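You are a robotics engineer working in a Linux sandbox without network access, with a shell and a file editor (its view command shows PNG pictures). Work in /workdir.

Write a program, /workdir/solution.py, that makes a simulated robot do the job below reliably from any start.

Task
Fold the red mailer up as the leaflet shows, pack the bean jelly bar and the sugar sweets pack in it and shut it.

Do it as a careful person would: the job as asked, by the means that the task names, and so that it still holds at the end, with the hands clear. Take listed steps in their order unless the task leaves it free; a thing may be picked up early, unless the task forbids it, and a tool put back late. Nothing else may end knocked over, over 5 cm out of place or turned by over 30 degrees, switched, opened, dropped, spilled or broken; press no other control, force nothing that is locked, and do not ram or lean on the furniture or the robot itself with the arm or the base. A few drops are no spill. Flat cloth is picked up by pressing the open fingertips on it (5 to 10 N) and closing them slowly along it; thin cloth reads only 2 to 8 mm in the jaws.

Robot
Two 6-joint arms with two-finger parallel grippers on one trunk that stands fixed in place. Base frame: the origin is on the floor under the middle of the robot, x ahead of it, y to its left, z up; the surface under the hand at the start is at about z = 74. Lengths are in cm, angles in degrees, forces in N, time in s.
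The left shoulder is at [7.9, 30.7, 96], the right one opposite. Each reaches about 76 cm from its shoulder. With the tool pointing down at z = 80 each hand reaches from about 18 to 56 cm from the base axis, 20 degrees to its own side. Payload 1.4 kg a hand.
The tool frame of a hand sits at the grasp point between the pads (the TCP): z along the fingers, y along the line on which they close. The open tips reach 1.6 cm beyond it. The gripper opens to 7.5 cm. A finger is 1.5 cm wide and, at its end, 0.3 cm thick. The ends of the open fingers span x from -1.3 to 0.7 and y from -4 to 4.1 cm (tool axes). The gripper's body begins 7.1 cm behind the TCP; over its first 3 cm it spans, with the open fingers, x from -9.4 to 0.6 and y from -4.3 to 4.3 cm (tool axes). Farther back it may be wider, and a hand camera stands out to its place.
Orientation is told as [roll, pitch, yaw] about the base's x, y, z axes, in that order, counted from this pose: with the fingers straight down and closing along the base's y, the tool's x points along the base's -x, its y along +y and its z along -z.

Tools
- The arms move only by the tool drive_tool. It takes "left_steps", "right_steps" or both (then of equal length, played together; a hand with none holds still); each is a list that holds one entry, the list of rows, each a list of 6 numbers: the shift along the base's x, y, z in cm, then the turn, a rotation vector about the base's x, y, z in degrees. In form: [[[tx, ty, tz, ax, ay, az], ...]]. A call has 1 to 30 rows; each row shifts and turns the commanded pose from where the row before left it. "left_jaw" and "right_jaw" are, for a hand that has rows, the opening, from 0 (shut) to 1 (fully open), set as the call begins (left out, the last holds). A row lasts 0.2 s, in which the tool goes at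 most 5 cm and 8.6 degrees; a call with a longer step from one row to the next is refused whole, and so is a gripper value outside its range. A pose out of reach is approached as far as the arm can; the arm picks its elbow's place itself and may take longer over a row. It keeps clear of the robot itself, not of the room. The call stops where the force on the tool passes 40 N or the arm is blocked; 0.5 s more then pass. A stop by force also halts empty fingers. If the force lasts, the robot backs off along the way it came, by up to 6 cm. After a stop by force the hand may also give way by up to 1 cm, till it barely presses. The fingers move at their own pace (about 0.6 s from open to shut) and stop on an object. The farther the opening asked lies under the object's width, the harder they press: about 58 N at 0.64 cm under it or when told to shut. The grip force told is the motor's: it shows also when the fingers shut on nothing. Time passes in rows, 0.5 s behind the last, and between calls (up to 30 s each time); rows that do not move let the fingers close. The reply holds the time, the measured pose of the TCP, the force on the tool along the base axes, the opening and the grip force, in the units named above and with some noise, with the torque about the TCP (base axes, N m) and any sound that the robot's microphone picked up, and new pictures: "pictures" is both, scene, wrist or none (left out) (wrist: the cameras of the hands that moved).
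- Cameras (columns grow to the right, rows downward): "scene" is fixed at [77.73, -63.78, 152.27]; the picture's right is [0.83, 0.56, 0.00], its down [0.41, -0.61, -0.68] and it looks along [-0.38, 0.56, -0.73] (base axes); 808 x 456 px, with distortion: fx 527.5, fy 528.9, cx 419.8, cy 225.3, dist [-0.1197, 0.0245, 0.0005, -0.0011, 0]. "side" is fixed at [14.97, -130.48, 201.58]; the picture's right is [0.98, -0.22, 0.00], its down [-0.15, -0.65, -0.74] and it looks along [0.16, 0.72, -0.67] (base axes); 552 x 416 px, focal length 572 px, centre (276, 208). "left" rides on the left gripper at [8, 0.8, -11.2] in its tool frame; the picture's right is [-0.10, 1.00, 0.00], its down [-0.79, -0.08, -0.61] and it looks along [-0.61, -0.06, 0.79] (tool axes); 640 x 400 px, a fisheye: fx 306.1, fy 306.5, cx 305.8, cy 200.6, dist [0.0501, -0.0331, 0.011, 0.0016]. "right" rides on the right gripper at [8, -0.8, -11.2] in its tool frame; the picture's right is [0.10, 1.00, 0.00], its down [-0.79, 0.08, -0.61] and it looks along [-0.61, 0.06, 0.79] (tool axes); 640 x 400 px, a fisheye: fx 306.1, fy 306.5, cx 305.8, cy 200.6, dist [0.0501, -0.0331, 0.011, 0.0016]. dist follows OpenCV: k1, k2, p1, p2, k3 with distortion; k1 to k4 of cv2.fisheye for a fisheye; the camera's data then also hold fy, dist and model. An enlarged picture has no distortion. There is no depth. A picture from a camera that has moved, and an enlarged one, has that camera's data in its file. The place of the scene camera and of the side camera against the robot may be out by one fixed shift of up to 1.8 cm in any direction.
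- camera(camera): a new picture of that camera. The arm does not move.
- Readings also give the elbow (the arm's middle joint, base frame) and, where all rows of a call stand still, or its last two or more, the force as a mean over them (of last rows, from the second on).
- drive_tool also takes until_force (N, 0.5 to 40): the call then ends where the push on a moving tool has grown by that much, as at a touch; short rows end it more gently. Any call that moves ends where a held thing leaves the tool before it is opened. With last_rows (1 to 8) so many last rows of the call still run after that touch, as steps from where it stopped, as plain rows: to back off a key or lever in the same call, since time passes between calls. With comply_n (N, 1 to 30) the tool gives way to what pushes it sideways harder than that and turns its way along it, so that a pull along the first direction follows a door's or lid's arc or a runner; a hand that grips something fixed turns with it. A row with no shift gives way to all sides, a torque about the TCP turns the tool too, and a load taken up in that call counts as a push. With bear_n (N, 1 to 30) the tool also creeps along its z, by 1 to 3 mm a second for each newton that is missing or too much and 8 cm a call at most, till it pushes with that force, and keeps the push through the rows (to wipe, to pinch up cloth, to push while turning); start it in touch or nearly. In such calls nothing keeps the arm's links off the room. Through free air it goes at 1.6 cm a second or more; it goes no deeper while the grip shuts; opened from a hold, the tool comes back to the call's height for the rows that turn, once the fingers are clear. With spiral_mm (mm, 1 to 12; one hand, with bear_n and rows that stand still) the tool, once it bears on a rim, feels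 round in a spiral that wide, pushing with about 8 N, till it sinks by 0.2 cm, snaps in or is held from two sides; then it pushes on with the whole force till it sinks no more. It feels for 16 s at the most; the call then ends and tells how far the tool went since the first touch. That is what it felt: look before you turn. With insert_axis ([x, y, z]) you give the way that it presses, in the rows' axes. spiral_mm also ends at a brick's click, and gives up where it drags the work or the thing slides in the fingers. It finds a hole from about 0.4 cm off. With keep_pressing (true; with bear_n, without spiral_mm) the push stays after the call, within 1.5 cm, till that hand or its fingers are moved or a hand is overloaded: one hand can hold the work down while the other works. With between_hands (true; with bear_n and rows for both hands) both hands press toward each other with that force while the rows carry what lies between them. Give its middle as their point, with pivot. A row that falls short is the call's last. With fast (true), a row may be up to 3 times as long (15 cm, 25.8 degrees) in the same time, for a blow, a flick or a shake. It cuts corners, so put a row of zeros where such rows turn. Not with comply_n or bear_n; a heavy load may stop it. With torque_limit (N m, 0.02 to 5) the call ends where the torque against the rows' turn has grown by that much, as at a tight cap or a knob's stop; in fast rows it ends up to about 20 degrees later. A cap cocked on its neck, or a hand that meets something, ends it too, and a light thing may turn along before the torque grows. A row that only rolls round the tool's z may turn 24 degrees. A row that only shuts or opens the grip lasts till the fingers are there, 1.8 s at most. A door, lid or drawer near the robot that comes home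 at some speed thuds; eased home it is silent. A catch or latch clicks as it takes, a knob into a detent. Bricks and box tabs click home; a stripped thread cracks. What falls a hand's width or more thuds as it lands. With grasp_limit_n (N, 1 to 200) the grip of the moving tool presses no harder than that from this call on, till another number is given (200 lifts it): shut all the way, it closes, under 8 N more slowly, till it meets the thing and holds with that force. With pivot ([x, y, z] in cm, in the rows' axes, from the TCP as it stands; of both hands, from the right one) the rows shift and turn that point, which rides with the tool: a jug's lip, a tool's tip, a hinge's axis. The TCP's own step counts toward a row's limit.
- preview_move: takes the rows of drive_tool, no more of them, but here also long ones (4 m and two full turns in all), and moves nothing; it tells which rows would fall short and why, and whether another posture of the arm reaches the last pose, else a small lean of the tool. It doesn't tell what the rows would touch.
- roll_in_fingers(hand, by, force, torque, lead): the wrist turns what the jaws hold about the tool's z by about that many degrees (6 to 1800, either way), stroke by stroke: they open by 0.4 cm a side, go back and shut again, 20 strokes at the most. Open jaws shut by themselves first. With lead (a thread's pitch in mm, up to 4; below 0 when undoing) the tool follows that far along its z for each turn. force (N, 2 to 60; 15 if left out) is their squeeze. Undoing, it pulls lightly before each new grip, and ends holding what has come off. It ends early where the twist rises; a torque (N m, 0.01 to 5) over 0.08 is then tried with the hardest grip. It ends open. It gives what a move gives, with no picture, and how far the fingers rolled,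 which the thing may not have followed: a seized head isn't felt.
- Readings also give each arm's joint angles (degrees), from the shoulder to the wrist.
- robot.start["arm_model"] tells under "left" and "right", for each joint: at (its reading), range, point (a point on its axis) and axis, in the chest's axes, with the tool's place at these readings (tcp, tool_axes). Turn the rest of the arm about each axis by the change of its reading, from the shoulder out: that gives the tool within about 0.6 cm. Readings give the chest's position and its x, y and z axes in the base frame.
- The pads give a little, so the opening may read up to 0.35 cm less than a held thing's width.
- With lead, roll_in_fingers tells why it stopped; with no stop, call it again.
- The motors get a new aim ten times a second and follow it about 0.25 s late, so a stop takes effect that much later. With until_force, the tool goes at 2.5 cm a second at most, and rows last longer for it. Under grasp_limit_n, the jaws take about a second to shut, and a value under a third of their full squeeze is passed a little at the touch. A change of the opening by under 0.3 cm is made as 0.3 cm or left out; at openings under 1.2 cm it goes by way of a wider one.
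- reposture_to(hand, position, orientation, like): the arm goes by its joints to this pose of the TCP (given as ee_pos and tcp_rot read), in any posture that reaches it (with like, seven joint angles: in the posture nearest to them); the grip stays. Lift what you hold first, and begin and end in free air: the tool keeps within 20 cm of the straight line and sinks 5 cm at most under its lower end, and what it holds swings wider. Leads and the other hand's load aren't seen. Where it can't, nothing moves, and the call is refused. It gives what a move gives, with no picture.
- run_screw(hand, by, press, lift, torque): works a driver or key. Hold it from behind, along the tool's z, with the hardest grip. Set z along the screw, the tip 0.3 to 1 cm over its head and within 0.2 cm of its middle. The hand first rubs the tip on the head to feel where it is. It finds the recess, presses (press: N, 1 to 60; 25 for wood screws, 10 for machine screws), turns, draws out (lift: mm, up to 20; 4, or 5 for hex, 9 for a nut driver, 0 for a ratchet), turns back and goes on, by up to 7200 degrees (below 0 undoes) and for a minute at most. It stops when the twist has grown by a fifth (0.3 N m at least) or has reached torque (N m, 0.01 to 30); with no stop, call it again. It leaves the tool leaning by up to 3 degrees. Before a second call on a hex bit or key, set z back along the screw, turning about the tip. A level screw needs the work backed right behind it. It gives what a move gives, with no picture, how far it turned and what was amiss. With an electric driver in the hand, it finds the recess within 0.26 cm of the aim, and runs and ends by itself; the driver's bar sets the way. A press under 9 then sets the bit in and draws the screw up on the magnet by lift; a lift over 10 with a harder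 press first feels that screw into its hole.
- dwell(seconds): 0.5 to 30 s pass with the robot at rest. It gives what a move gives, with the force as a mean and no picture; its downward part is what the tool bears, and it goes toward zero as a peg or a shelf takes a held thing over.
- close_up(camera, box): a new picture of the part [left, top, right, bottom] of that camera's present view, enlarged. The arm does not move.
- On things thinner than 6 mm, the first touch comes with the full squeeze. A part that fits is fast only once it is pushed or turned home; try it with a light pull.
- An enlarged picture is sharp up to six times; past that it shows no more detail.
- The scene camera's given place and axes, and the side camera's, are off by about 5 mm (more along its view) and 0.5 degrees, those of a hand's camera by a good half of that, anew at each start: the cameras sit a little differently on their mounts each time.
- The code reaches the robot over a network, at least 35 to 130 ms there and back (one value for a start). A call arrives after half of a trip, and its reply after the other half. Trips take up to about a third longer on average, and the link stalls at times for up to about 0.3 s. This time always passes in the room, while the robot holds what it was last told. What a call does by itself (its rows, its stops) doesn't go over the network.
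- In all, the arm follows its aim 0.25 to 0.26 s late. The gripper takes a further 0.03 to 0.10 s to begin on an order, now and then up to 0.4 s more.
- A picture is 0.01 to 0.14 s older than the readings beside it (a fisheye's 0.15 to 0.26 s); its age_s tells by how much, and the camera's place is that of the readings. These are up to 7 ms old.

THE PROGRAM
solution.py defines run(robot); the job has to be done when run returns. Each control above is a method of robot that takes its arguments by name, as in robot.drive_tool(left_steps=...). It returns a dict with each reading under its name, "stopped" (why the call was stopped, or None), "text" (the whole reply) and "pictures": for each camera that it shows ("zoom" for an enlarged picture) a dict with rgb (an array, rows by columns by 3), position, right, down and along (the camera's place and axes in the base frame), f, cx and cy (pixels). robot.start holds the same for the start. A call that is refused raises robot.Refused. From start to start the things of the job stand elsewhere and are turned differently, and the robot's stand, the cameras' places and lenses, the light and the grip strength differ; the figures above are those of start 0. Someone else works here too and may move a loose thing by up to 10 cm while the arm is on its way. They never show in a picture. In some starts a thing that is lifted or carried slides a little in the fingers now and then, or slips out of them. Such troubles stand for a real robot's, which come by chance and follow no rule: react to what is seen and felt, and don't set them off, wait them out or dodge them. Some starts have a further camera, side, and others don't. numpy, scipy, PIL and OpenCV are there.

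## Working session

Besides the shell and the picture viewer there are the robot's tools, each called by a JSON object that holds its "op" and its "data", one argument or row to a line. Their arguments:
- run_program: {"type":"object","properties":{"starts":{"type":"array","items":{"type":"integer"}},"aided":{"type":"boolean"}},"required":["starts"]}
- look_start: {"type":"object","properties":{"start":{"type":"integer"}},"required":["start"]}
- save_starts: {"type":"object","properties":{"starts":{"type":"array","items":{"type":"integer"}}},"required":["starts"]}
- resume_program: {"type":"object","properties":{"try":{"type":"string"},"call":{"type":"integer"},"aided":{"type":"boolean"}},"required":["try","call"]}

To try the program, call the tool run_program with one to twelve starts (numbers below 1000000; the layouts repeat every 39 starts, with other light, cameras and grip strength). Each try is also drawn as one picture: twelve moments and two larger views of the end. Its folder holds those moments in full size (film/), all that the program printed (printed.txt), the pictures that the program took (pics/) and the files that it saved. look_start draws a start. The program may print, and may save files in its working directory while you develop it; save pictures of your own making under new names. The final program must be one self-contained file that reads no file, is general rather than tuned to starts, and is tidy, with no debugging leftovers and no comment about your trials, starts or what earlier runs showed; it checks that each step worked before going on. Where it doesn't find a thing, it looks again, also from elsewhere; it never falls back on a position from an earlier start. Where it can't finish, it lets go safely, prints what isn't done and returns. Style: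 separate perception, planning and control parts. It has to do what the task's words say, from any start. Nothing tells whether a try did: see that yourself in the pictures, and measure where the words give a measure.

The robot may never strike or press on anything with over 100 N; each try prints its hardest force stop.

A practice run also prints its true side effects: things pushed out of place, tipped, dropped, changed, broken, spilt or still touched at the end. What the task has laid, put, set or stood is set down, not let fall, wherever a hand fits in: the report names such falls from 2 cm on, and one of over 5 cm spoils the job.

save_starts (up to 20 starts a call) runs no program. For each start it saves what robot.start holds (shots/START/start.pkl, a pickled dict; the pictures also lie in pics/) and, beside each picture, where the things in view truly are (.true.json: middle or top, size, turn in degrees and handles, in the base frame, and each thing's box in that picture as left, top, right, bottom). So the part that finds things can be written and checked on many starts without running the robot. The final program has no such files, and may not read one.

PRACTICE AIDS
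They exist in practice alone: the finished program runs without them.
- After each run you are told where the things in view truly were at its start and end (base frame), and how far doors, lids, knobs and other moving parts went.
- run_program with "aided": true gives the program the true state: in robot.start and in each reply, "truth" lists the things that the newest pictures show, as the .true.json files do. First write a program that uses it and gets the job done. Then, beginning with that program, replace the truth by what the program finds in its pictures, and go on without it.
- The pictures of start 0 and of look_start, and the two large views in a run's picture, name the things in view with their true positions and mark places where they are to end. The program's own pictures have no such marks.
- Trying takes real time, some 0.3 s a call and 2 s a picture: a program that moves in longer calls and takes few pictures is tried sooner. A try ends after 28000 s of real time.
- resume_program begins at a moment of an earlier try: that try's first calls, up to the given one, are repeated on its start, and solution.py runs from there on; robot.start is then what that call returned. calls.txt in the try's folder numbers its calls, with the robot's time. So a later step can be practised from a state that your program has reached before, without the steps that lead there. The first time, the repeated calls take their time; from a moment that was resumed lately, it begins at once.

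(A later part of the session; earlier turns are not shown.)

View /workdir/runs/105_start1093/film.png

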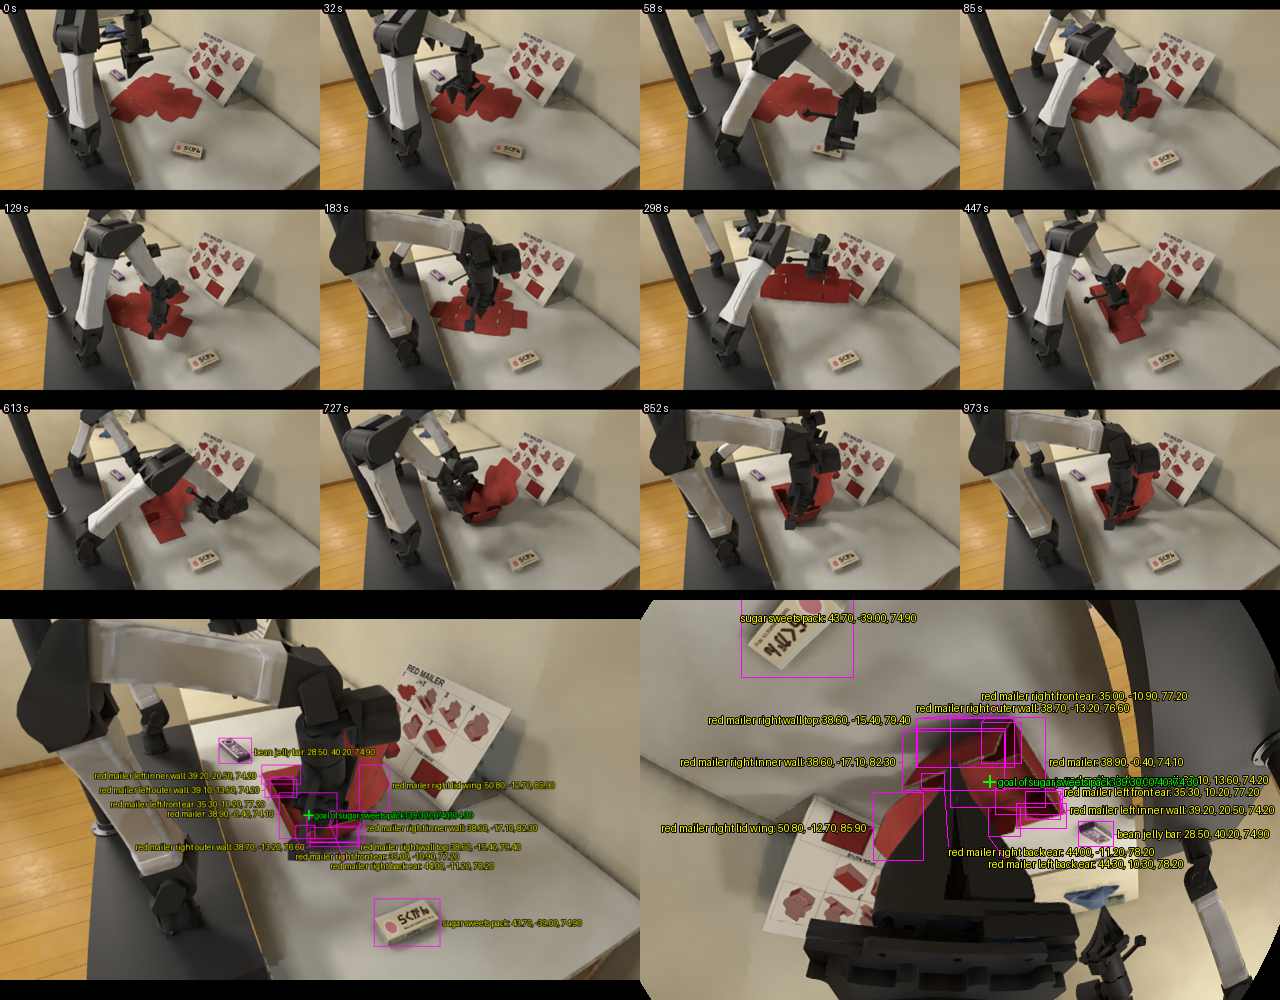

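View /workdir/runs/105_start1100/film.png

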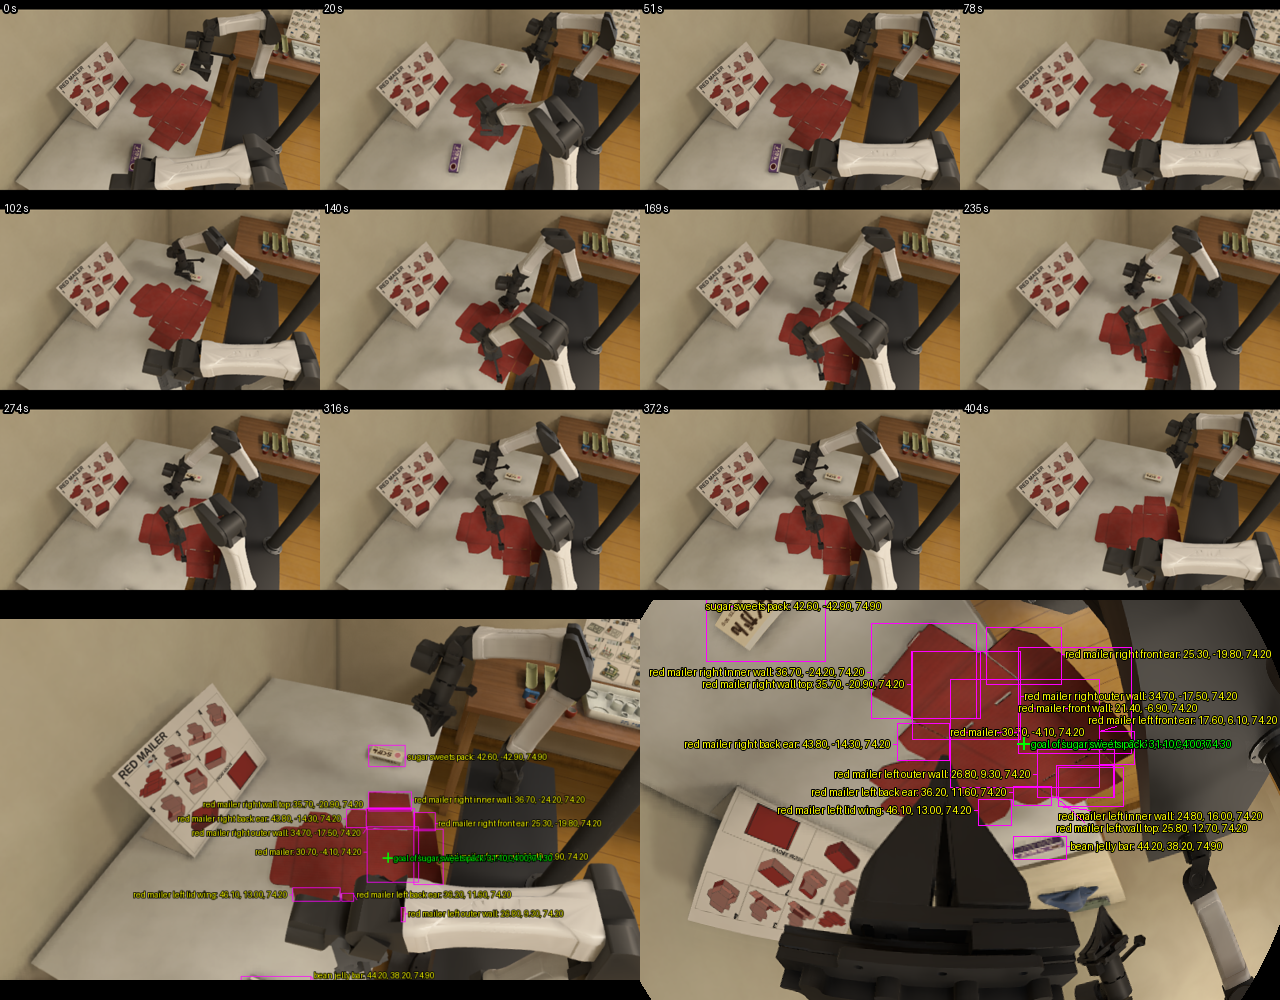

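```bash
cd /workdir; grep -n "turn the blank\|lock the" solution.py; sed -n 1648,1712p solution.py; sed -n 1862,1990p solution.py
```

```text
1941:            self.persist("turn the blank", self.drag, lambda: lined_up(self.pose, self.blank_place), 16)
2212:        self.persist(f"lock the {side} side", lambda _: self.fold_side(side, first, clicked), clicked, 4)
        for camera in cameras:
            likeness, pose = find_item(item, ground, self.estimate, self.view(camera), centre, reach)
            if likeness > like_enough:
                self.places[item] = pose
                return True
        return False


# ----------------------------------------------------------------------------
# The job: each step is tried until the pictures show that it has worked
# ----------------------------------------------------------------------------
RAISED = 38.0
UPRIGHT = {"back": 88.0, "lid": 4.0, "tuck": 0.0}
SPRUNG = {"outerR": 52.0, "rimR": 45.0, "innerR": 68.0}


class Crew:
    """What the steps share: coming to the work, holding it, leaving it and trying again."""

    def __init__(self, robot):
        self.estimate = Estimate()
        self.hands = Hands(robot, self.estimate)
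        self.eyes = Eyes(robot, self.hands, self.estimate)
        self.holder, self.holding, self.way_out = None, None, None
        self.fell_short = False

    @property
    def pose(self):
        return self.estimate.pose

    def angle(self, name, side="right"):
        return self.estimate.angles[named(side, name)]

    def expect(self, side, doubt, **angles):
        self.estimate.expect(doubt, **{named(side, name): angle for name, angle in angles.items()})

    def persist(self, what, act, done, tries=3):
        """Act, with the number of the try, until done."""
        self.fell_short = False
        for count in range(tries):
            if done():
                return
            try:
                act(count)
            except Mishap as mishap:
                self.fell_short = isinstance(mishap, OutOfReach)
                self.back_off()
                self.estimate.loosen(np.r_[1.5, 1.5, 5.0, [12.0 * (name not in self.eyes.locked) for name in NAMES]])
                self.eyes.look(*SIDES)
        if not done():
            raise GiveUp(what)

    def travel(self, side, goal, gap=None):
        boxes = [(item.outline(pose).min(0), item.outline(pose).max(0) + item.size[2] * EZ)
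                 for item, pose in self.eyes.places.items()]
        self.hands.travel(side, goal, gap, boxes)

    def is_parked(self, side):
        return np.linalg.norm(self.hands.miss(side, parked(side))) < 3.0

    def park(self, *sides):
        for side in sides:
            if not self.is_parked(side):
                self.travel(side, parked(side))

            self.locate(item)
            shift, turn = pose_error(places[item], seen)
            if shift > 1.5 or turn > 10.0:
                continue
            if grip is None:
                moved = places[item] @ inverse(seen)
                self.hands.move({side: [Goal(moved @ goal.pose, goal.force) for goal in route]}, 1.5, hold=1)
                self.locate(item)
                continue
            goal = item_grip(places[item] @ inverse(seen) @ grip[0], side, grip[1])
            self.hands.move({side: goal.from_behind(3.5)}, 1.5, hold=1)
            if self.hands.miss(side, goal)[2] < -0.6:
                raise Mishap("the hand is held up over the " + item.name)
            self.hands.settle(side)
            self.hands.grip(side, 5, rows=6)
            self.hands.move({side: goal.raised(1.5)})
            self.check_held(side, item)
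            return side, grip[1]
        raise Mishap("the " + item.name + " is not reached")

    def check_held(self, side, item):
        if abs(self.hands.gap(side) - item.size[1]) > 0.5:
            raise Mishap("the " + item.name + " is not in the fingers")

    def set_down(self, side, item, goal, gap):
        self.hands.settle(side)
        self.check_held(side, item)
        self.hands.move({side: goal.giving(-EZ)}, 0.5, hold=1)
        self.hands.open(side, gap)

    def set_aside(self, item):
        try:
            side, lean = self.take(item, False)
            spot = spot_aside(self.estimate, side, item, lean)
            goal = item_grip(spot, side, lean)
            self.hands.carry(side, goal.raised(1.5))
            self.set_down(side, item, goal, OPENING)
            self.eyes.places[item] = spot
            self.hands.move({side: goal.drawn_back(6.0)}, 2.0, hold=1)
        except Mishap:
            self.back_off()
        self.locate(item)
        self.park(*SIDES)

    def clear_table(self):
        for item in (BAR, PACK):
            self.locate(item)
        for item in (BAR, PACK):
            self.persist("set the " + item.name + " aside", lambda _: self.set_aside(item),
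                         lambda: self.handy(item) and not in_the_way(item, self.eyes.places[item], self.pose), 4)

    def drag(self, _=None):
        """One stroke with the fingertips of both hands on the flat blank."""
        def plan():
            stroke = drag_stroke(self.pose, self.blank_place)
            return stroke, {side: drag_route(self.estimate, side, *stroke) for side in SIDES}

        for _ in range(3):
            routes = plan()[1]
            self.hands.move({side: routes[side][0].raised(8.0) for side in SIDES}, 4.0, dict.fromkeys(SIDES, 0.0),
                            by_joints=True, hold=1)
            self.eyes.look(*SIDES)
            (centres, turns), routes = plan()
            if all(np.linalg.norm(self.hands.miss(side, routes[side][0].raised(8.0))) < 3.0 for side in SIDES):
                break
        self.hands.move({side: [routes[side][0].raised(z) for z in (6.0, 0.7)] for side in SIDES}, 2.0, hold=1)
        self.hands.settle(*SIDES)
        self.hands.move(routes, 1.2, hold=2)
        ends = {side: Goal(self.hands.pose(side)) for side in SIDES}
        self.hands.move({side: [end.giving(-DRAG_FORCE * EZ), end, end.raised(8.0)] for side, end in ends.items()},
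                        2.0, hold=1)
        turn = turns[-1] - turns[0]
        turned = turn_about(centres[0], EZ * (turn - np.clip(0.5 * turn, -DRAG_PLAY, DRAG_PLAY)))
        self.estimate.expect_at(frame(None, centres[-1] - centres[0]) @ turned @ self.pose, 1.5, 6.0)
        self.eyes.look(*SIDES)

    def line_up(self):
        if not lined_up(self.pose, self.blank_place):
            self.free_hands()
            self.persist("turn the blank", self.drag, lambda: lined_up(self.pose, self.blank_place), 16)
            self.tune_arms(slice(1, 5))
        for _ in range(2):
            if nearer_beam(self.pose, self.blank_place) > 0.5:
                self.free_hands()
                self.drag()

    # -- front and back walls
    def front_edge_height(self):
        return apply(self.estimate.frames()["front"], (0.0, -LID_Y, 0.0))[2] - TABLE

    def raise_floor(self, count):
        """With the back wall held down, take the floor up by the front edge and bend it far over."""
        side, hands = "right", self.hands
        if self.angle("floor") < 12.0:
            self.line_up()
        self.press("left", hold_on_back_wall, shift=(5.0, 5.0, 2.6))
        self.eyes.locked.discard("floor")
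        if self.front_edge_height() < 1.1 + 0.3 * count:
            squeeze = min(6.8 + 0.7 * count, 8.5)
            self.come_to(side, OPENING,
                         lambda: [floor_flap(self.pose, side).catch(squeeze, 8.0)[0].raised(z) for z in (9.0, 0.7)])
            flap = floor_flap(self.pose, side)
            hands.move({side: flap.catch(squeeze, 8.0)}, 0.5, hold=1)
            hands.move({side: flap.lift(squeeze, 8.0, 33.0)}, 0.8, hold=1)
            hands.move({side: [flap.goal(24.0, 8.0, inward=4.0), flap.goal(16.0, 8.0, short=2.5)]}, hold=1)
            self.expect(side, 3.0, floor=4.0)
            self.expect(side, 7.0, front=6.0)
        self.come_to(side, OPENING, lambda: floor_flap(self.pose, side, self.angle("front")).wedge()[:2])
        if self.front_edge_height() < 1.1:
            return
        flap = floor_flap(self.pose, side, self.angle("front") + 8.0)
        hands.move({side: flap.wedge()[2:]}, 0.8, hold=1)
        rise = [flap.leaned_on(a, min(1.0, a / 20.0)) for a in np.linspace(10.0, 120.0, 12)]
        hands.move({side: rise[:4]}, 1.2, hold=1)
        if hands.miss(side, rise[3]) @ unit(rise[3].force) > 1.3:
            hands.move({side: [rise[1], rise[0], flap.wedge()[1]]}, 1.2)
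            self.blank_place = nudged(self.blank_place, 1.2 - nearer_beam(self.pose, self.blank_place), 0.0, 0.0)
            raise Mishap("the side flap catches under the beam")
        self.expect(side, 25.0, floor=60.0)
        hands.move({side: rise[4:]}, 1.2, hold=2)
        self.expect(side, 25.0, floor=120.0)
        self.release()
        hands.move({side: [flap.leaned_on(a) for a in (126.0, 132.0)]}, 1.2, hold=4)
        hands.dwell(60)
        hands.move({side: [flap.leaned_on(a, strain(a, 90.0)) for a in np.arange(125.0, 70.0, -10.0)]}, 1.5, hold=1)
        self.expect(side, 8.0, floor=78.0)
        self.leave(side, shift=(0.0, -2.0, 5.0))
        self.eyes.look(*SIDES, floor=20.0)
```

```bash
cd /workdir; sed -n 2024,2175p solution.py; ls runs/105_start1093/pics | tail -60 | tr '\n' ' '
```

```text
        self.eyes.look(*SIDES)

    def recentre(self):
        """Take the mailer back to its place by its front wall, if it has wandered or an arm has fallen short of it."""
        shift, turn = pose_error(self.pose, TRAY_POSE)
        if shift > 3.5 or turn > 8.0 or self.fell_short:
            self.fell_short = False
            self.free_hands()
            side = "left" if self.pose[1, 3] > 4.0 else "right"
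            self.slide_home(side, self.grip_front(side), self.angle("front"))

    def fold_walls(self):
        self.persist("bend the back crease", self.raise_floor, lambda: self.angle("floor") > 62.0, 5)
        self.persist("bend the front crease", self.raise_front,
                     lambda: self.angle("floor") < 5.0 and self.angle("front") > 65.0 and self.angle("back") > 35.0)

    # -- ears
    def hold_floor(self, side):
        self.recentre()
        self.press(side, hold_on_floor)

    def straighten(self, side, wall):
        """Push a wall upright; it then springs back only as far as its crease's set lets it."""
        short, rest = {"front": (12.0, 88.0), "back": (5.0, 78.0)}[wall]

        def goal(angle, load=0.0):
            return WALL_PUSH[wall].goal(self.pose, side, self.estimate.angles, angle, load)

        self.come_to(side, 0.0, lambda: goal(self.angle(wall) - short).from_behind(5.0))
        before = self.angle(wall)
        route = map(goal, np.linspace(before, 94.0, 4), (0.2, 0.6, 1.0, 1.3))
        self.hands.move({side: list(route)}, 1.0, hold=4)
        self.hands.move({side: [goal(rest - 2.0), *goal(rest - 12.0).from_behind(5.0)[::-1]]}, 1.5)
        self.expect(side, 4.0, **{wall: rest})
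        self.eyes.look(side, **{wall: before})
        if self.angle(wall) < rest - 12.0:
            raise Mishap(f"the {wall} wall has not stayed up")

    def fold_ear(self, side, wall):
        self.hold_floor(OTHER[side])
        if wall == "back" and self.angle("back") < 73.0:
            self.straighten(side, "back")
        unmoved = self.fold(side, EAR_PUSH[wall], 22.0, 148.0, 6.0, 18.0, 15)
        self.expect(side, 7.0, **{wall: self.angle(wall) - 7.0})
        self.travel(side, ear_view(self.pose, side, self.estimate.angles))
        self.eyes.look(side, **unmoved)

    def fold_ears(self):
        for side in SIDES:
            for wall in ("front", "back"):
                ear = wall + "_earR"
                self.persist(f"fold the {side} {wall} ear in", lambda _: self.fold_ear(side, wall),
                             lambda: self.angle(ear, side) > 60.0, 5)
                self.expect(side, 0.5, **{ear: self.angle(ear, side)})
                self.eyes.locked.add(named(side, ear))

    # -- side walls
    def edge_height(self, side):
        return apply(own_frames(side, self.estimate.angles)["innerR"], (INNER_END, 0.0, 0.0))[2]

    def lift_side(self, side, count):
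        """Curl the side flap's edge up, get a finger under it and bend its outer wall up."""
        hands = self.hands
        self.hold_floor(OTHER[side])
        if self.edge_height(side) < 0.95:
            squeeze = 7.0 + 0.7 * count
            self.come_to(side, side_flap(self.pose, side).gap,
                         lambda: [side_flap(self.pose, side).catch(squeeze, 13.0)[0].raised(z) for z in (9.0, 0.7)])
            flap = side_flap(self.pose, side)
            catch, curl = flap.catch(squeeze, 13.0), curling_route(self.pose, side)
            for route, step in ((catch[:1], 0.5), (catch[1:], 0.5), (flap.lift(squeeze, 13.0, 22.0), 0.6),
                                (curl[:2], 0.6), (curl[2:], 1.0)):
                hands.move({side: route}, step, hold=1)
            self.expect(side, 7.0, rimR=13.0)
            hands.move({side: under_side(self.pose, side, 26.0, 2.0)}, 1.5, {side: OPENING})
        self.come_to(side, OPENING, lambda: [under_side(self.pose, side, x, z) for x, z in ((26.0, 2.0), (25.3, 0.7))])
        if self.edge_height(side) < 0.95:
            return
        pose = self.pose
        hands.move({side: [under_side(pose, side, 23.5, 0.7), under_side(pose, side, 19.2, 0.7, (-2.0, 0.0, 0.0))]},
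                   0.8, hold=1)
        rim = self.angle("rimR", side)
        up = [raise_side(pose, side, a, rim, 1.0) for a in (10.0, 25.0, 40.0, 55.0, 70.0, 82.0, 92.0, 92.0)]
        hands.move({side: up[:4]}, 0.8)
        hands.push(side, up[4:], 3.0)
        hands.dwell(20)
        down = [raise_side(pose, side, a, rim, load) for a, load in ((75.0, 0.6), (55.0, 0.2), (35.0, 0.0))]
        hands.move({side: down + [down[-1].drawn_back(9.0)]}, 1.5, hold=1)
        self.expect(side, 7.0, outerR=46.0, rimR=rim + 2.0)
        self.eyes.look(side, **{named(side, "outerR"): 0.0})

    def hold_walls_upright(self, side):
        """Stand the front wall up; then keep the back wall up by its lid, and bear down through both."""
        if self.holding != (side, hold_on_lid):
            self.hold_floor(side)
            self.straighten(OTHER[side], "front")
            if self.angle("back") < 73.0:
                self.straighten(OTHER[side], "back")
        if self.begin_hold(side, hold_on_lid, gap=3.5):
            self.grip_card(side, lambda: hold_on_lid(self.pose, side, self.estimate.angles))
        goal = hold_on_lid(self.pose, side, self.estimate.angles, **UPRIGHT)
        self.hands.steer(side, [goal.giving(-down * EZ) for down in (2.0, 12.0, 12.0, 12.0)], 3.0)
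        self.expect(side, 2.0, **UPRIGHT)

    def hold_side_wall(self, side):
        if self.begin_hold(side, straddle, gap=3.0, shift=(0.0, -3.5, 7.0)):
            self.come_to(side, 3.0, lambda: [*straddle(self.pose, side, 8.0).from_behind(3.0),
                                             straddle(self.pose, side, 2.5)])
            self.hands.grip(side, 58)
            self.hands.move({side: straddle(self.pose, side, 2.5, down=20.0)}, 0.6, hold=1)

    def side_folds(self, side):
        return [self.angle(name, side) for name in ("outerR", "rimR", "innerR")]

    def roll_side(self, side):
        """Stand a raised side up and bend its inner wall over the ears."""
        def routes():
            if self.angle("outerR", side) < RAISED - 3.0:
                raise Mishap("the side has sunk")
            return rolling_routes(self.pose, side, *self.side_folds(side))

        self.come_to(side, OPENING, lambda: routes()[0][0].from_behind(4.0))
        up, over = routes()
        self.expect(side, 15.0, outerR=52.0, rimR=45.0, innerR=20.0)
        self.hands.move({side: up[1:]}, 0.8, hold=1)
        for goal, gap in over:
            self.hands.move({side: goal}, 0.8 if gap == OPENING else 0.55, {side: gap}, hold=1)

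    def double_side(self, side):
        """Come down astride the side, which turns its inner wall in, and squeeze the two walls together."""
        hands = self.hands
        for z, down in ((4.4, 5.0), (3.2, 4.0), (1.5, 2.0), (0.55, 0.0)):
            goal = straddle(self.pose, side, z, 3.4, down)
            hands.move({side: goal}, 0.6, {side: 3.4}, hold=1)
            if hands.miss(side, goal)[2] < -1.5:
                raise Mishap("the inner wall does not go over")
        self.expect(side, 12.0, **SPRUNG)
        hands.move({side: straddle(self.pose, side, 0.55, 2.0)}, 0.3, {side: 0.0}, hold=2, grasp_limit_n=35)
        hands.move({side: straddle(self.pose, side, 0.55)}, 0.5, hold=1)
        if not 0.55 < hands.gap(side) < 1.5:
            raise Mishap("the wall is not doubled")

    def seat_tabs(self, side, clicked):
        """Draw the inner wall down with the pads till its tabs click, then press on the wall's top."""
        hands, pose = self.hands, self.pose
        for squeeze in (16, 12, 20):
            if not clicked():
                hands.open(side, 1.8)
                hands.move({side: straddle(pose, side, 3.5)}, hold=1)
                hands.grip(side, squeeze)
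                hands.move({side: straddle(pose, side, 2.5, down=27.0)}, 0.6, hold=2)
                hands.ease(side)
542_right.json 542_right.png 544_zoom.json 544_zoom.png 545_zoom.json 545_zoom.png 546_right.json 546_right.png 553_zoom.json 553_zoom.png 554_zoom.json 554_zoom.png 555_right.json 555_right.png 564_zoom.json 564_zoom.png 565_zoom.json 565_zoom.png 566_left.json 566_left.png 567_right.json 567_right.png 569_zoom.json 569_zoom.png 570_zoom.json 570_zoom.png 571_left.json 571_left.png 577_zoom.json 577_zoom.png 578_zoom.json 578_zoom.png 579_right.json 579_right.png 584_zoom.json 584_zoom.png 585_zoom.json 585_zoom.png 586_right.json 586_right.png 588_zoom.json 588_zoom.png 589_zoom.json 589_zoom.png 590_right.json 590_right.png 597_zoom.json 597_zoom.png 598_zoom.json 598_zoom.png 599_right.json 599_right.png 608_zoom.json 608_zoom.png 609_zoom.json 609_zoom.png 610_left.json 610_left.png 611_right.json 611_right.png 
```

```bash
cd /workdir; sed -n 2175,2222p solution.py; grep -n "def drag_stroke" -B8 -A62 solution.py; grep -n "def lined_up" -B3 -A22 solution.py; sed -n 2372,2402p solution.py
```

```text
                hands.ease(side)
        hands.open(side, 2.2)
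        hands.move({side: [straddle(pose, side, 3.0), straddle(pose, side, 7.8)]}, 1.5)
        self.expect(side, 1.0, front_earR=90.0, back_earR=90.0)
        if clicked():
            self.expect(side, 1.0, outerR=89.6, rimR=81.0, innerR=99.0)
            self.eyes.look(side)
        else:
            self.expect(side, 6.0, outerR=88.0, rimR=68.0, innerR=95.0)
            self.eyes.look(side, **{named(side, name): angle for name, angle in SPRUNG.items()})
        pose = self.pose
        if clicked() or self.angle("outerR", side) > 84.0:
            hands.move({side: straddle(pose, side, 7.5, 1.5)}, jaws={side: 0.0}, hold=4)
            hands.settle(side)
            hands.move({side: straddle(pose, side, 6.55, 1.5, 19.0 if clicked() else 26.0)}, 0.6, hold=2)
            hands.move({side: straddle(pose, side, 6.55, 1.5)})
        hands.move({side: straddle(pose, side, 8.0).from_behind(6.0)[::-1]}, 1.5, hold=1)

    def fold_side(self, side, first, clicked):
        self.persist(f"raise the {side} side", lambda count: self.lift_side(side, count),
                     lambda: self.angle("outerR", side) > RAISED, 4)
        if first:
            self.hold_walls_upright(OTHER[side])
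        else:
            self.hold_side_wall(OTHER[side])
        if self.angle("outerR", side) > 78.0:
            self.come_to(side, 3.4, lambda: straddle(self.pose, side, 8.0, 3.4).from_behind(3.0))
        else:
            self.roll_side(side)
        self.double_side(side)
        self.seat_tabs(side, clicked)

    def lock_side(self, side, first):
        def clicked():
            return self.hands.clicks > clicks

        clicks = self.hands.clicks
        self.persist(f"lock the {side} side", lambda _: self.fold_side(side, first, clicked), clicked, 4)
        self.expect(side, 0.3, outerR=89.6, rimR=87.0, innerR=93.0, front_earR=89.6, back_earR=89.6)
        self.expect(side, 2.0 if first else 0.5, front=89.0, back=89.0)
        self.eyes.locked |= {named(side, name + "R") for name in ("outer", "rim", "inner")}

    def fold_sides(self):
        self.lock_side("right", True)
        self.lock_side("left", False)
        self.eyes.locked |= {"front", "back"}
        self.free_hands()
        self.eyes.look(*SIDES)
1033-# -- the flat blank
1034-def drag_centres(pose):
1035-    """The way of the blank's pivot to the turning spot; it first comes nearer, away from what stands behind it."""
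1036-    start = apply(pose, PIVOT)
1037-    nearer = start - EX * np.clip(apply(pose, OUTLINE)[:, 0].max() - TURNING_ROOM, 0.0, 20.0)
1038-    return [*np.linspace(start, nearer, 3, endpoint=False), *np.linspace(nearer, TURNING_SPOT, 6)]
1039-
1040-
1041:def drag_stroke(pose, target):
1042-    """Places of the blank's pivot and turns about it for the next stroke towards a target pose."""
1043-    start, end = apply(pose, PIVOT), apply(target, PIVOT)
1044-    turn = wrap(heading(target[:3, 0]) - heading(pose[:3, 0]))
1045-    turn += np.clip(turn, -DRAG_PLAY, DRAG_PLAY)
1046-    shares = np.linspace(0.0, 1.0, 9)
1047-    if abs(turn) > 25.0 and np.linalg.norm(start - TURNING_SPOT) > 3.0:
1048-        return drag_centres(pose), 0.0 * shares
1049-    if abs(turn) > 62.0:
1050-        return list(np.linspace(start, TURNING_SPOT, 9)), np.sign(turn) * 60.0 * (shares - 0.5)
1051-    return [start + (end - start) * max(2.0 * s - 1.0, 0.0) for s in shares], turn * (shares - 0.5)
1052-
1053-
1054-def lined_up(pose, target):
1055-    shift, turn = pose_error(pose, target)
1056-    return shift < 2.0 and turn < 4.5
1057-
1058-
1059-def nearer_beam(pose, target):
1060-    """How much nearer to the robot's beam the blank's side flap will rise than it would at a target pose."""
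1061-    here, there = (apply(panel_frames(p, {"floor": 28.0})["innerL"], (-INNER_END, -6.05, 0.0)) for p in (pose, target))
1062-    return there[0] - here[0]
1063-
1064-
1065-def drag_route(estimate, side, centres, turns):
1066-    """Shut fingertips press on the blank, as far from its pivot as there is card and room, and take it along."""
1067-    arms = [MIRROR[side] * (rotvec(EZ * turn) @ EY) for turn in turns]
1068-    radii = np.arange(19.0, 5.0, -1.0)
1069-    flat = apply(inverse(estimate.pose), centres[0] + np.outer(radii, arms[0]))
1070-    on_card = np.min([beyond_panel(name, flat) for name in NAMES], axis=0) < -1.3
1071-    clear = np.min([centre[0] + radii * arm[0] for centre, arm in zip(centres, arms)], axis=0) > DRAG_NEAREST
1072-    radius = radii[np.argmax(2 * on_card + clear)]
1073-    spots = [centre + radius * arm for centre, arm in zip(centres, arms)]
1074-    pulls = [0.6 * DRAG_FORCE * unit(b - a) for a, b in zip(spots, spots[1:])]
1075-    routes = []
1076-    for lean in (0.3, 0.5, 0.7):
1077-        goals = [Stage(flat_pose(*spot, -90.0), side).goal(NOTHING, (-lean, lean - 0.2, -1.0), (0.8, -0.6, 0.0))
1078-                 for spot in spots]
1079-        routes.append([goals[0], goals[0].giving(-DRAG_FORCE * EZ)]
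1080-                      + [goal.giving(pull - DRAG_FORCE * EZ) for goal, pull in zip(goals, pulls[:1] + pulls)])
1081-    return max(routes, key=lambda route: min(slack_of(estimate, side, route), 10.0))
1082-
1083-
1084-# -- creases
1085-def set_after(angle):
1086-    """The angle that a crease springs back to from a bend."""
1087-    return float(np.interp(angle, *CREASE_SET))
1088-
1089-
1090-def strain(angle, rest):
1091-    """The share of its yield moment that a crease gives at an angle."""
1092-    bend = max(float(np.interp(rest, *CREASE_SET[::-1])), rest + 20.0)
1093-    return float(np.clip((angle - rest) / (bend - rest), 0.0, 1.0))
1094-
1095-
1096-def named(side, name):
1097-    """The true name of a panel that the right hand's plans name so."""
1098-    return name[:-1] + {"L": "R", "R": "L"}[name[-1]] if side == "left" and name[-1] in "LR" else name
1099-
1100-
1101-def own_frames(side, angles, **changes):
1102-    """The panels in the mailer's frame as the right hand's plans see them."""
1103-    return panel_frames(np.eye(4), {**{named(side, name): angle for name, angle in angles.items()}, **changes})
1051-    return [start + (end - start) * max(2.0 * s - 1.0, 0.0) for s in shares], turn * (shares - 0.5)
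1052-
1053-
1054:def lined_up(pose, target):
1055-    shift, turn = pose_error(pose, target)
1056-    return shift < 2.0 and turn < 4.5
1057-
1058-
1059-def nearer_beam(pose, target):
1060-    """How much nearer to the robot's beam the blank's side flap will rise than it would at a target pose."""
1061-    here, there = (apply(panel_frames(p, {"floor": 28.0})["innerL"], (-INNER_END, -6.05, 0.0)) for p in (pose, target))
1062-    return there[0] - here[0]
1063-
1064-
1065-def drag_route(estimate, side, centres, turns):
1066-    """Shut fingertips press on the blank, as far from its pivot as there is card and room, and take it along."""
1067-    arms = [MIRROR[side] * (rotvec(EZ * turn) @ EY) for turn in turns]
1068-    radii = np.arange(19.0, 5.0, -1.0)
1069-    flat = apply(inverse(estimate.pose), centres[0] + np.outer(radii, arms[0]))
1070-    on_card = np.min([beyond_panel(name, flat) for name in NAMES], axis=0) < -1.3
1071-    clear = np.min([centre[0] + radii * arm[0] for centre, arm in zip(centres, arms)], axis=0) > DRAG_NEAREST
1072-    radius = radii[np.argmax(2 * on_card + clear)]
1073-    spots = [centre + radius * arm for centre, arm in zip(centres, arms)]
1074-    pulls = [0.6 * DRAG_FORCE * unit(b - a) for a, b in zip(spots, spots[1:])]
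1075-    routes = []
1076-    for lean in (0.3, 0.5, 0.7):
        else:
            y = TUCK_Y - 3.0
            self.come_to(side, PINCH, lambda: on_lid(self.pose, side, self.estimate.angles, self.angle("lid") - 5.0,
                                                     y, 0.0).from_behind(3.0))
        hands.steer(side, [on_lid(self.pose, side, self.estimate.angles, lid, y, down) for lid, down in (
            (74.0, 7.0), (79.0, 7.0), (84.0, 8.0), (90.0, 8.0), (91.0, 11.0))], 4.0)
        self.hands.move({side: hands.ease(side).drawn_back(8.0)})
        self.expect(side, 5.0, lid=90.0, tuck=89.0, wingL=90.0, wingR=90.0)
        self.free_hands()
        self.eyes.look(*SIDES, lid=52.0, tuck=62.0)

    def shut(self):
        self.persist("bring the lid down", self.lower_lid, lambda: self.angle("lid") > 32.0)
        self.persist("crease the tuck flap", self.crease_tuck, lambda: self.angle("tuck") > 47.0)
        self.persist("tuck the lid in", self.tuck_in, lambda: self.angle("lid") > 86.0, 4)


def run(robot):
    job = Job(robot)
    steps = [("find the mailer", job.survey), ("make room for it", job.clear_table),
             ("fold the front and back walls up", job.fold_walls), ("fold the ears in", job.fold_ears),
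             ("fold the side walls", job.fold_sides), ("pack the sweets", job.pack),
             ("bend the wings and the tuck flap", job.bend_lid_flaps), ("shut the lid", job.shut)]
    for number, (_, step) in enumerate(steps):
        try:
            step()
        except (GiveUp, Mishap, robot.Refused) as trouble:
            print(f"Stopped ({trouble}). Not done: " + ", ".join(what for what, _ in steps[number:]) + ".")
            job.back_off()
            return
    print("The mailer is folded, packed and shut.")
```

```bash
cd /workdir; cat dev/mont.py; python3 dev/mont.py runs/105_start1093 'pics/[45][0-9][0-9]_right.png' 4 400 >/dev/null; ls runs/105_start1093/pics/*_right.png | tail -22 | xargs -n1 basename | tr '\n' ' '; cp tmp/a.png tmp/a1093.png; ls runs/105_start1100/pics/*.png | xargs -n1 basename | tr '\n' ' '; cat dev/lib.py | head -60
```

```text
import sys,glob
from PIL import Image,ImageDraw
# mont.py run pattern cols width [from to]
R=sys.argv[1]
if R=='last': R=sorted(glob.glob('/workdir/runs/*'))[-1]
fs=sorted(glob.glob(f'{R}/{sys.argv[2]}'));c=int(sys.argv[3]);w=int(sys.argv[4])
if len(sys.argv)>5: fs=fs[int(sys.argv[5]):int(sys.argv[6])]
ims=[Image.open(f).convert('RGB') for f in fs];h=max(int(i.height*w/i.width) for i in ims)
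M=Image.new('RGB',(c*w,h*((len(ims)+c-1)//c)))
for k,(f,i) in enumerate(zip(fs,ims)):
    i=i.resize((w,int(i.height*w/i.width)),Image.LANCZOS);d=ImageDraw.Draw(i);n=f.split('/')[-1][:-4];d.rectangle((0,0,7*len(n)+4,13),fill='black');d.text((2,1),n,fill='yellow');M.paste(i,((k%c)*w,(k//c)*h))
M.save('/workdir/tmp/a.png')
402_right.png 417_right.png 422_right.png 430_right.png 434_right.png 442_right.png 465_right.png 477_right.png 486_right.png 490_right.png 498_right.png 522_right.png 534_right.png 542_right.png 546_right.png 555_right.png 567_right.png 579_right.png 586_right.png 590_right.png 599_right.png 611_right.png 000_left.png 000_right.png 000_scene.png 000_side.png 001_scene.png 002_side.png 003_left.png 004_right.png 009_left.png 012_left.png 014_left.png 017_left.png 019_left.png 022_left.png 025_right.png 028_right.png 030_right.png 033_right.png 035_right.png 038_right.png 040_scene.png 041_scene.png 043_left.png 057_left.png 061_right.png 086_right.png 087_scene.png 089_zoom.png 090_zoom.png 091_left.png 092_right.png 101_zoom.png 102_zoom.png 103_left.png 104_right.png 106_zoom.png 108_zoom.png 109_left.png 110_right.png 117_zoom.png 118_zoom.png 119_left.png 120_right.png 122_zoom.png 123_zoom.png 124_left.png 125_right.png 133_zoom.png 134_zoom.png 135_left.png 136_right.png 137_scene.png 138_side.png 139_left.png 140_right.png 142_zoom.png 143_zoom.png 144_left.png 145_right.png 152_zoom.png 153_zoom.png 154_left.png 155_right.png 157_zoom.png 158_zoom.png 159_left.png 160_right.png 167_zoom.png 168_zoom.png 169_left.png 170_right.png 172_zoom.png 173_zoom.png 174_left.png 175_right.png 177_zoom.png 178_zoom.png 179_left.png 180_right.png 187_zoom.png 188_zoom.png 189_left.png 190_right.png 193_zoom.png 194_zoom.png 195_left.png 196_right.png 204_zoom.png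 205_zoom.png 206_left.png 207_right.png 208_scene.png 209_side.png 210_left.png 211_right.png 213_zoom.png 214_zoom.png 215_left.png 216_right.png 224_zoom.png 225_zoom.png 226_left.png 227_right.png 228_scene.png 229_side.png 230_left.png 231_right.png 233_zoom.png 234_zoom.png 235_left.png 236_right.png 244_zoom.png 245_zoom.png 246_left.png 247_right.png 248_scene.png 249_side.png 250_left.png 251_right.png 253_zoom.png 254_zoom.png 255_left.png 256_right.png 264_zoom.png 265_zoom.png 266_left.png 267_right.png 268_scene.png 269_side.png 270_left.png 271_right.png 273_zoom.png 274_zoom.png 275_left.png 276_right.png 284_zoom.png 285_zoom.png 286_left.png 287_right.png 288_scene.png 289_side.png 290_left.png 291_right.png 293_zoom.png 294_zoom.png 295_left.png 296_right.png 304_zoom.png 305_zoom.png 306_left.png 307_right.png 308_scene.png 309_side.png 310_left.png 311_right.png 313_zoom.png 314_zoom.png 315_left.png 316_right.png 324_zoom.png 325_zoom.png 326_left.png 327_right.png 328_scene.png 329_side.png 330_left.png 331_right.png 333_zoom.png 334_zoom.png 335_left.png 336_right.png 344_zoom.png 345_zoom.png 346_left.png 347_right.png 348_scene.png 349_side.png 350_left.png 351_right.png 353_zoom.png 354_zoom.png 355_left.png 356_right.png 363_zoom.png 364_zoom.png 365_left.png 366_right.png 367_scene.png 368_side.png 369_left.png 370_right.png 372_zoom.png 373_zoom.png 374_left.png 375_right.png 382_zoom.png 383_zoom.png 384_left.png 385_right.png 386_scene.png 387_side.png 388_left.png 389_right.png import glob,json,pickle,sys,time,os
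from PIL import Image
for _f in 'a_base b_kin c_model d_shape e_track f_plan g_hands h_eyes'.split(): exec(compile(open(f'/workdir/dev/{_f}.py').read(),_f,'exec'))
np.set_printoptions(suppress=True,linewidth=200,precision=2)
def truth_of(s):
    T={}
    for f in glob.glob(f'/workdir/shots/{s}/pics/*.true.json'):
        for t in json.load(open(f))['things']: T[t['name']]=t
    return T
def rundir(n):
    a,b=str(n).split('.');return f'/workdir/runs/{int(a):03d}_start{b}'
def load(n,name):
    S=pickle.load(open(f'{rundir(n)}/{name}.pkl','rb'))
    if 'views' in S: S['views']=[View(c,{**d,'rgb':cv2.imdecode(d['rgb'],1)},r) for c,d,r in S['views']]
    return S
def est_of(snap):
    e=Estimate();e.__dict__.update({k:(dict(v) if k=='angles' else v if k=='filled' else v.copy()) for k,v in snap.items()});return e
def draw(view,est,scale=1.0,wire=True):
    im=cv2.resize(view.rgb,None,fx=scale,fy=scale,interpolation=cv2.INTER_CUBIC);eye=est.eye(view);F=est.frames()
    px=lambda u:tuple(int(v) for v in np.clip(np.round(((u+.5)*scale-.5)*16),-1e6,1e6))
    if wire:
        pts=placed(F,MARK_PANEL,MARK_POINT)[0];ok=(pts-eye[:3,3])@eye[:3,2]>1
        for u in view.project(pts[ok],eye): cv2.circle(im,px(u),8,(255,255,0),-1,cv2.LINE_AA,4)
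    e=Edges(view,eye,F,est.screening_balls(view));o=e.search(np.full(len(e.points),3.0))
    for u,d in zip(e.pixels,o): cv2.circle(im,px(u),20,(0,255,0) if abs(d)<1.5 else (0,120,255),-1,cv2.LINE_AA,4)
    return im
def sheet(ims,cols,w=None,name='/workdir/tmp/a.png'):
    w=w or ims[0].shape[1]; ims=[cv2.resize(i,(w,int(i.shape[0]*w/i.shape[1])),interpolation=cv2.INTER_AREA) for i in ims];h=max(i.shape[0] for i in ims)
    M=np.zeros((h*((len(ims)+cols-1)//cols),w*cols,3),np.uint8)
    for k,i in enumerate(ims): M[(k//cols)*h:(k//cols)*h+i.shape[0],(k%cols)*w:(k%cols+1)*w]=i
    Image.fromarray(M).save(name)
```

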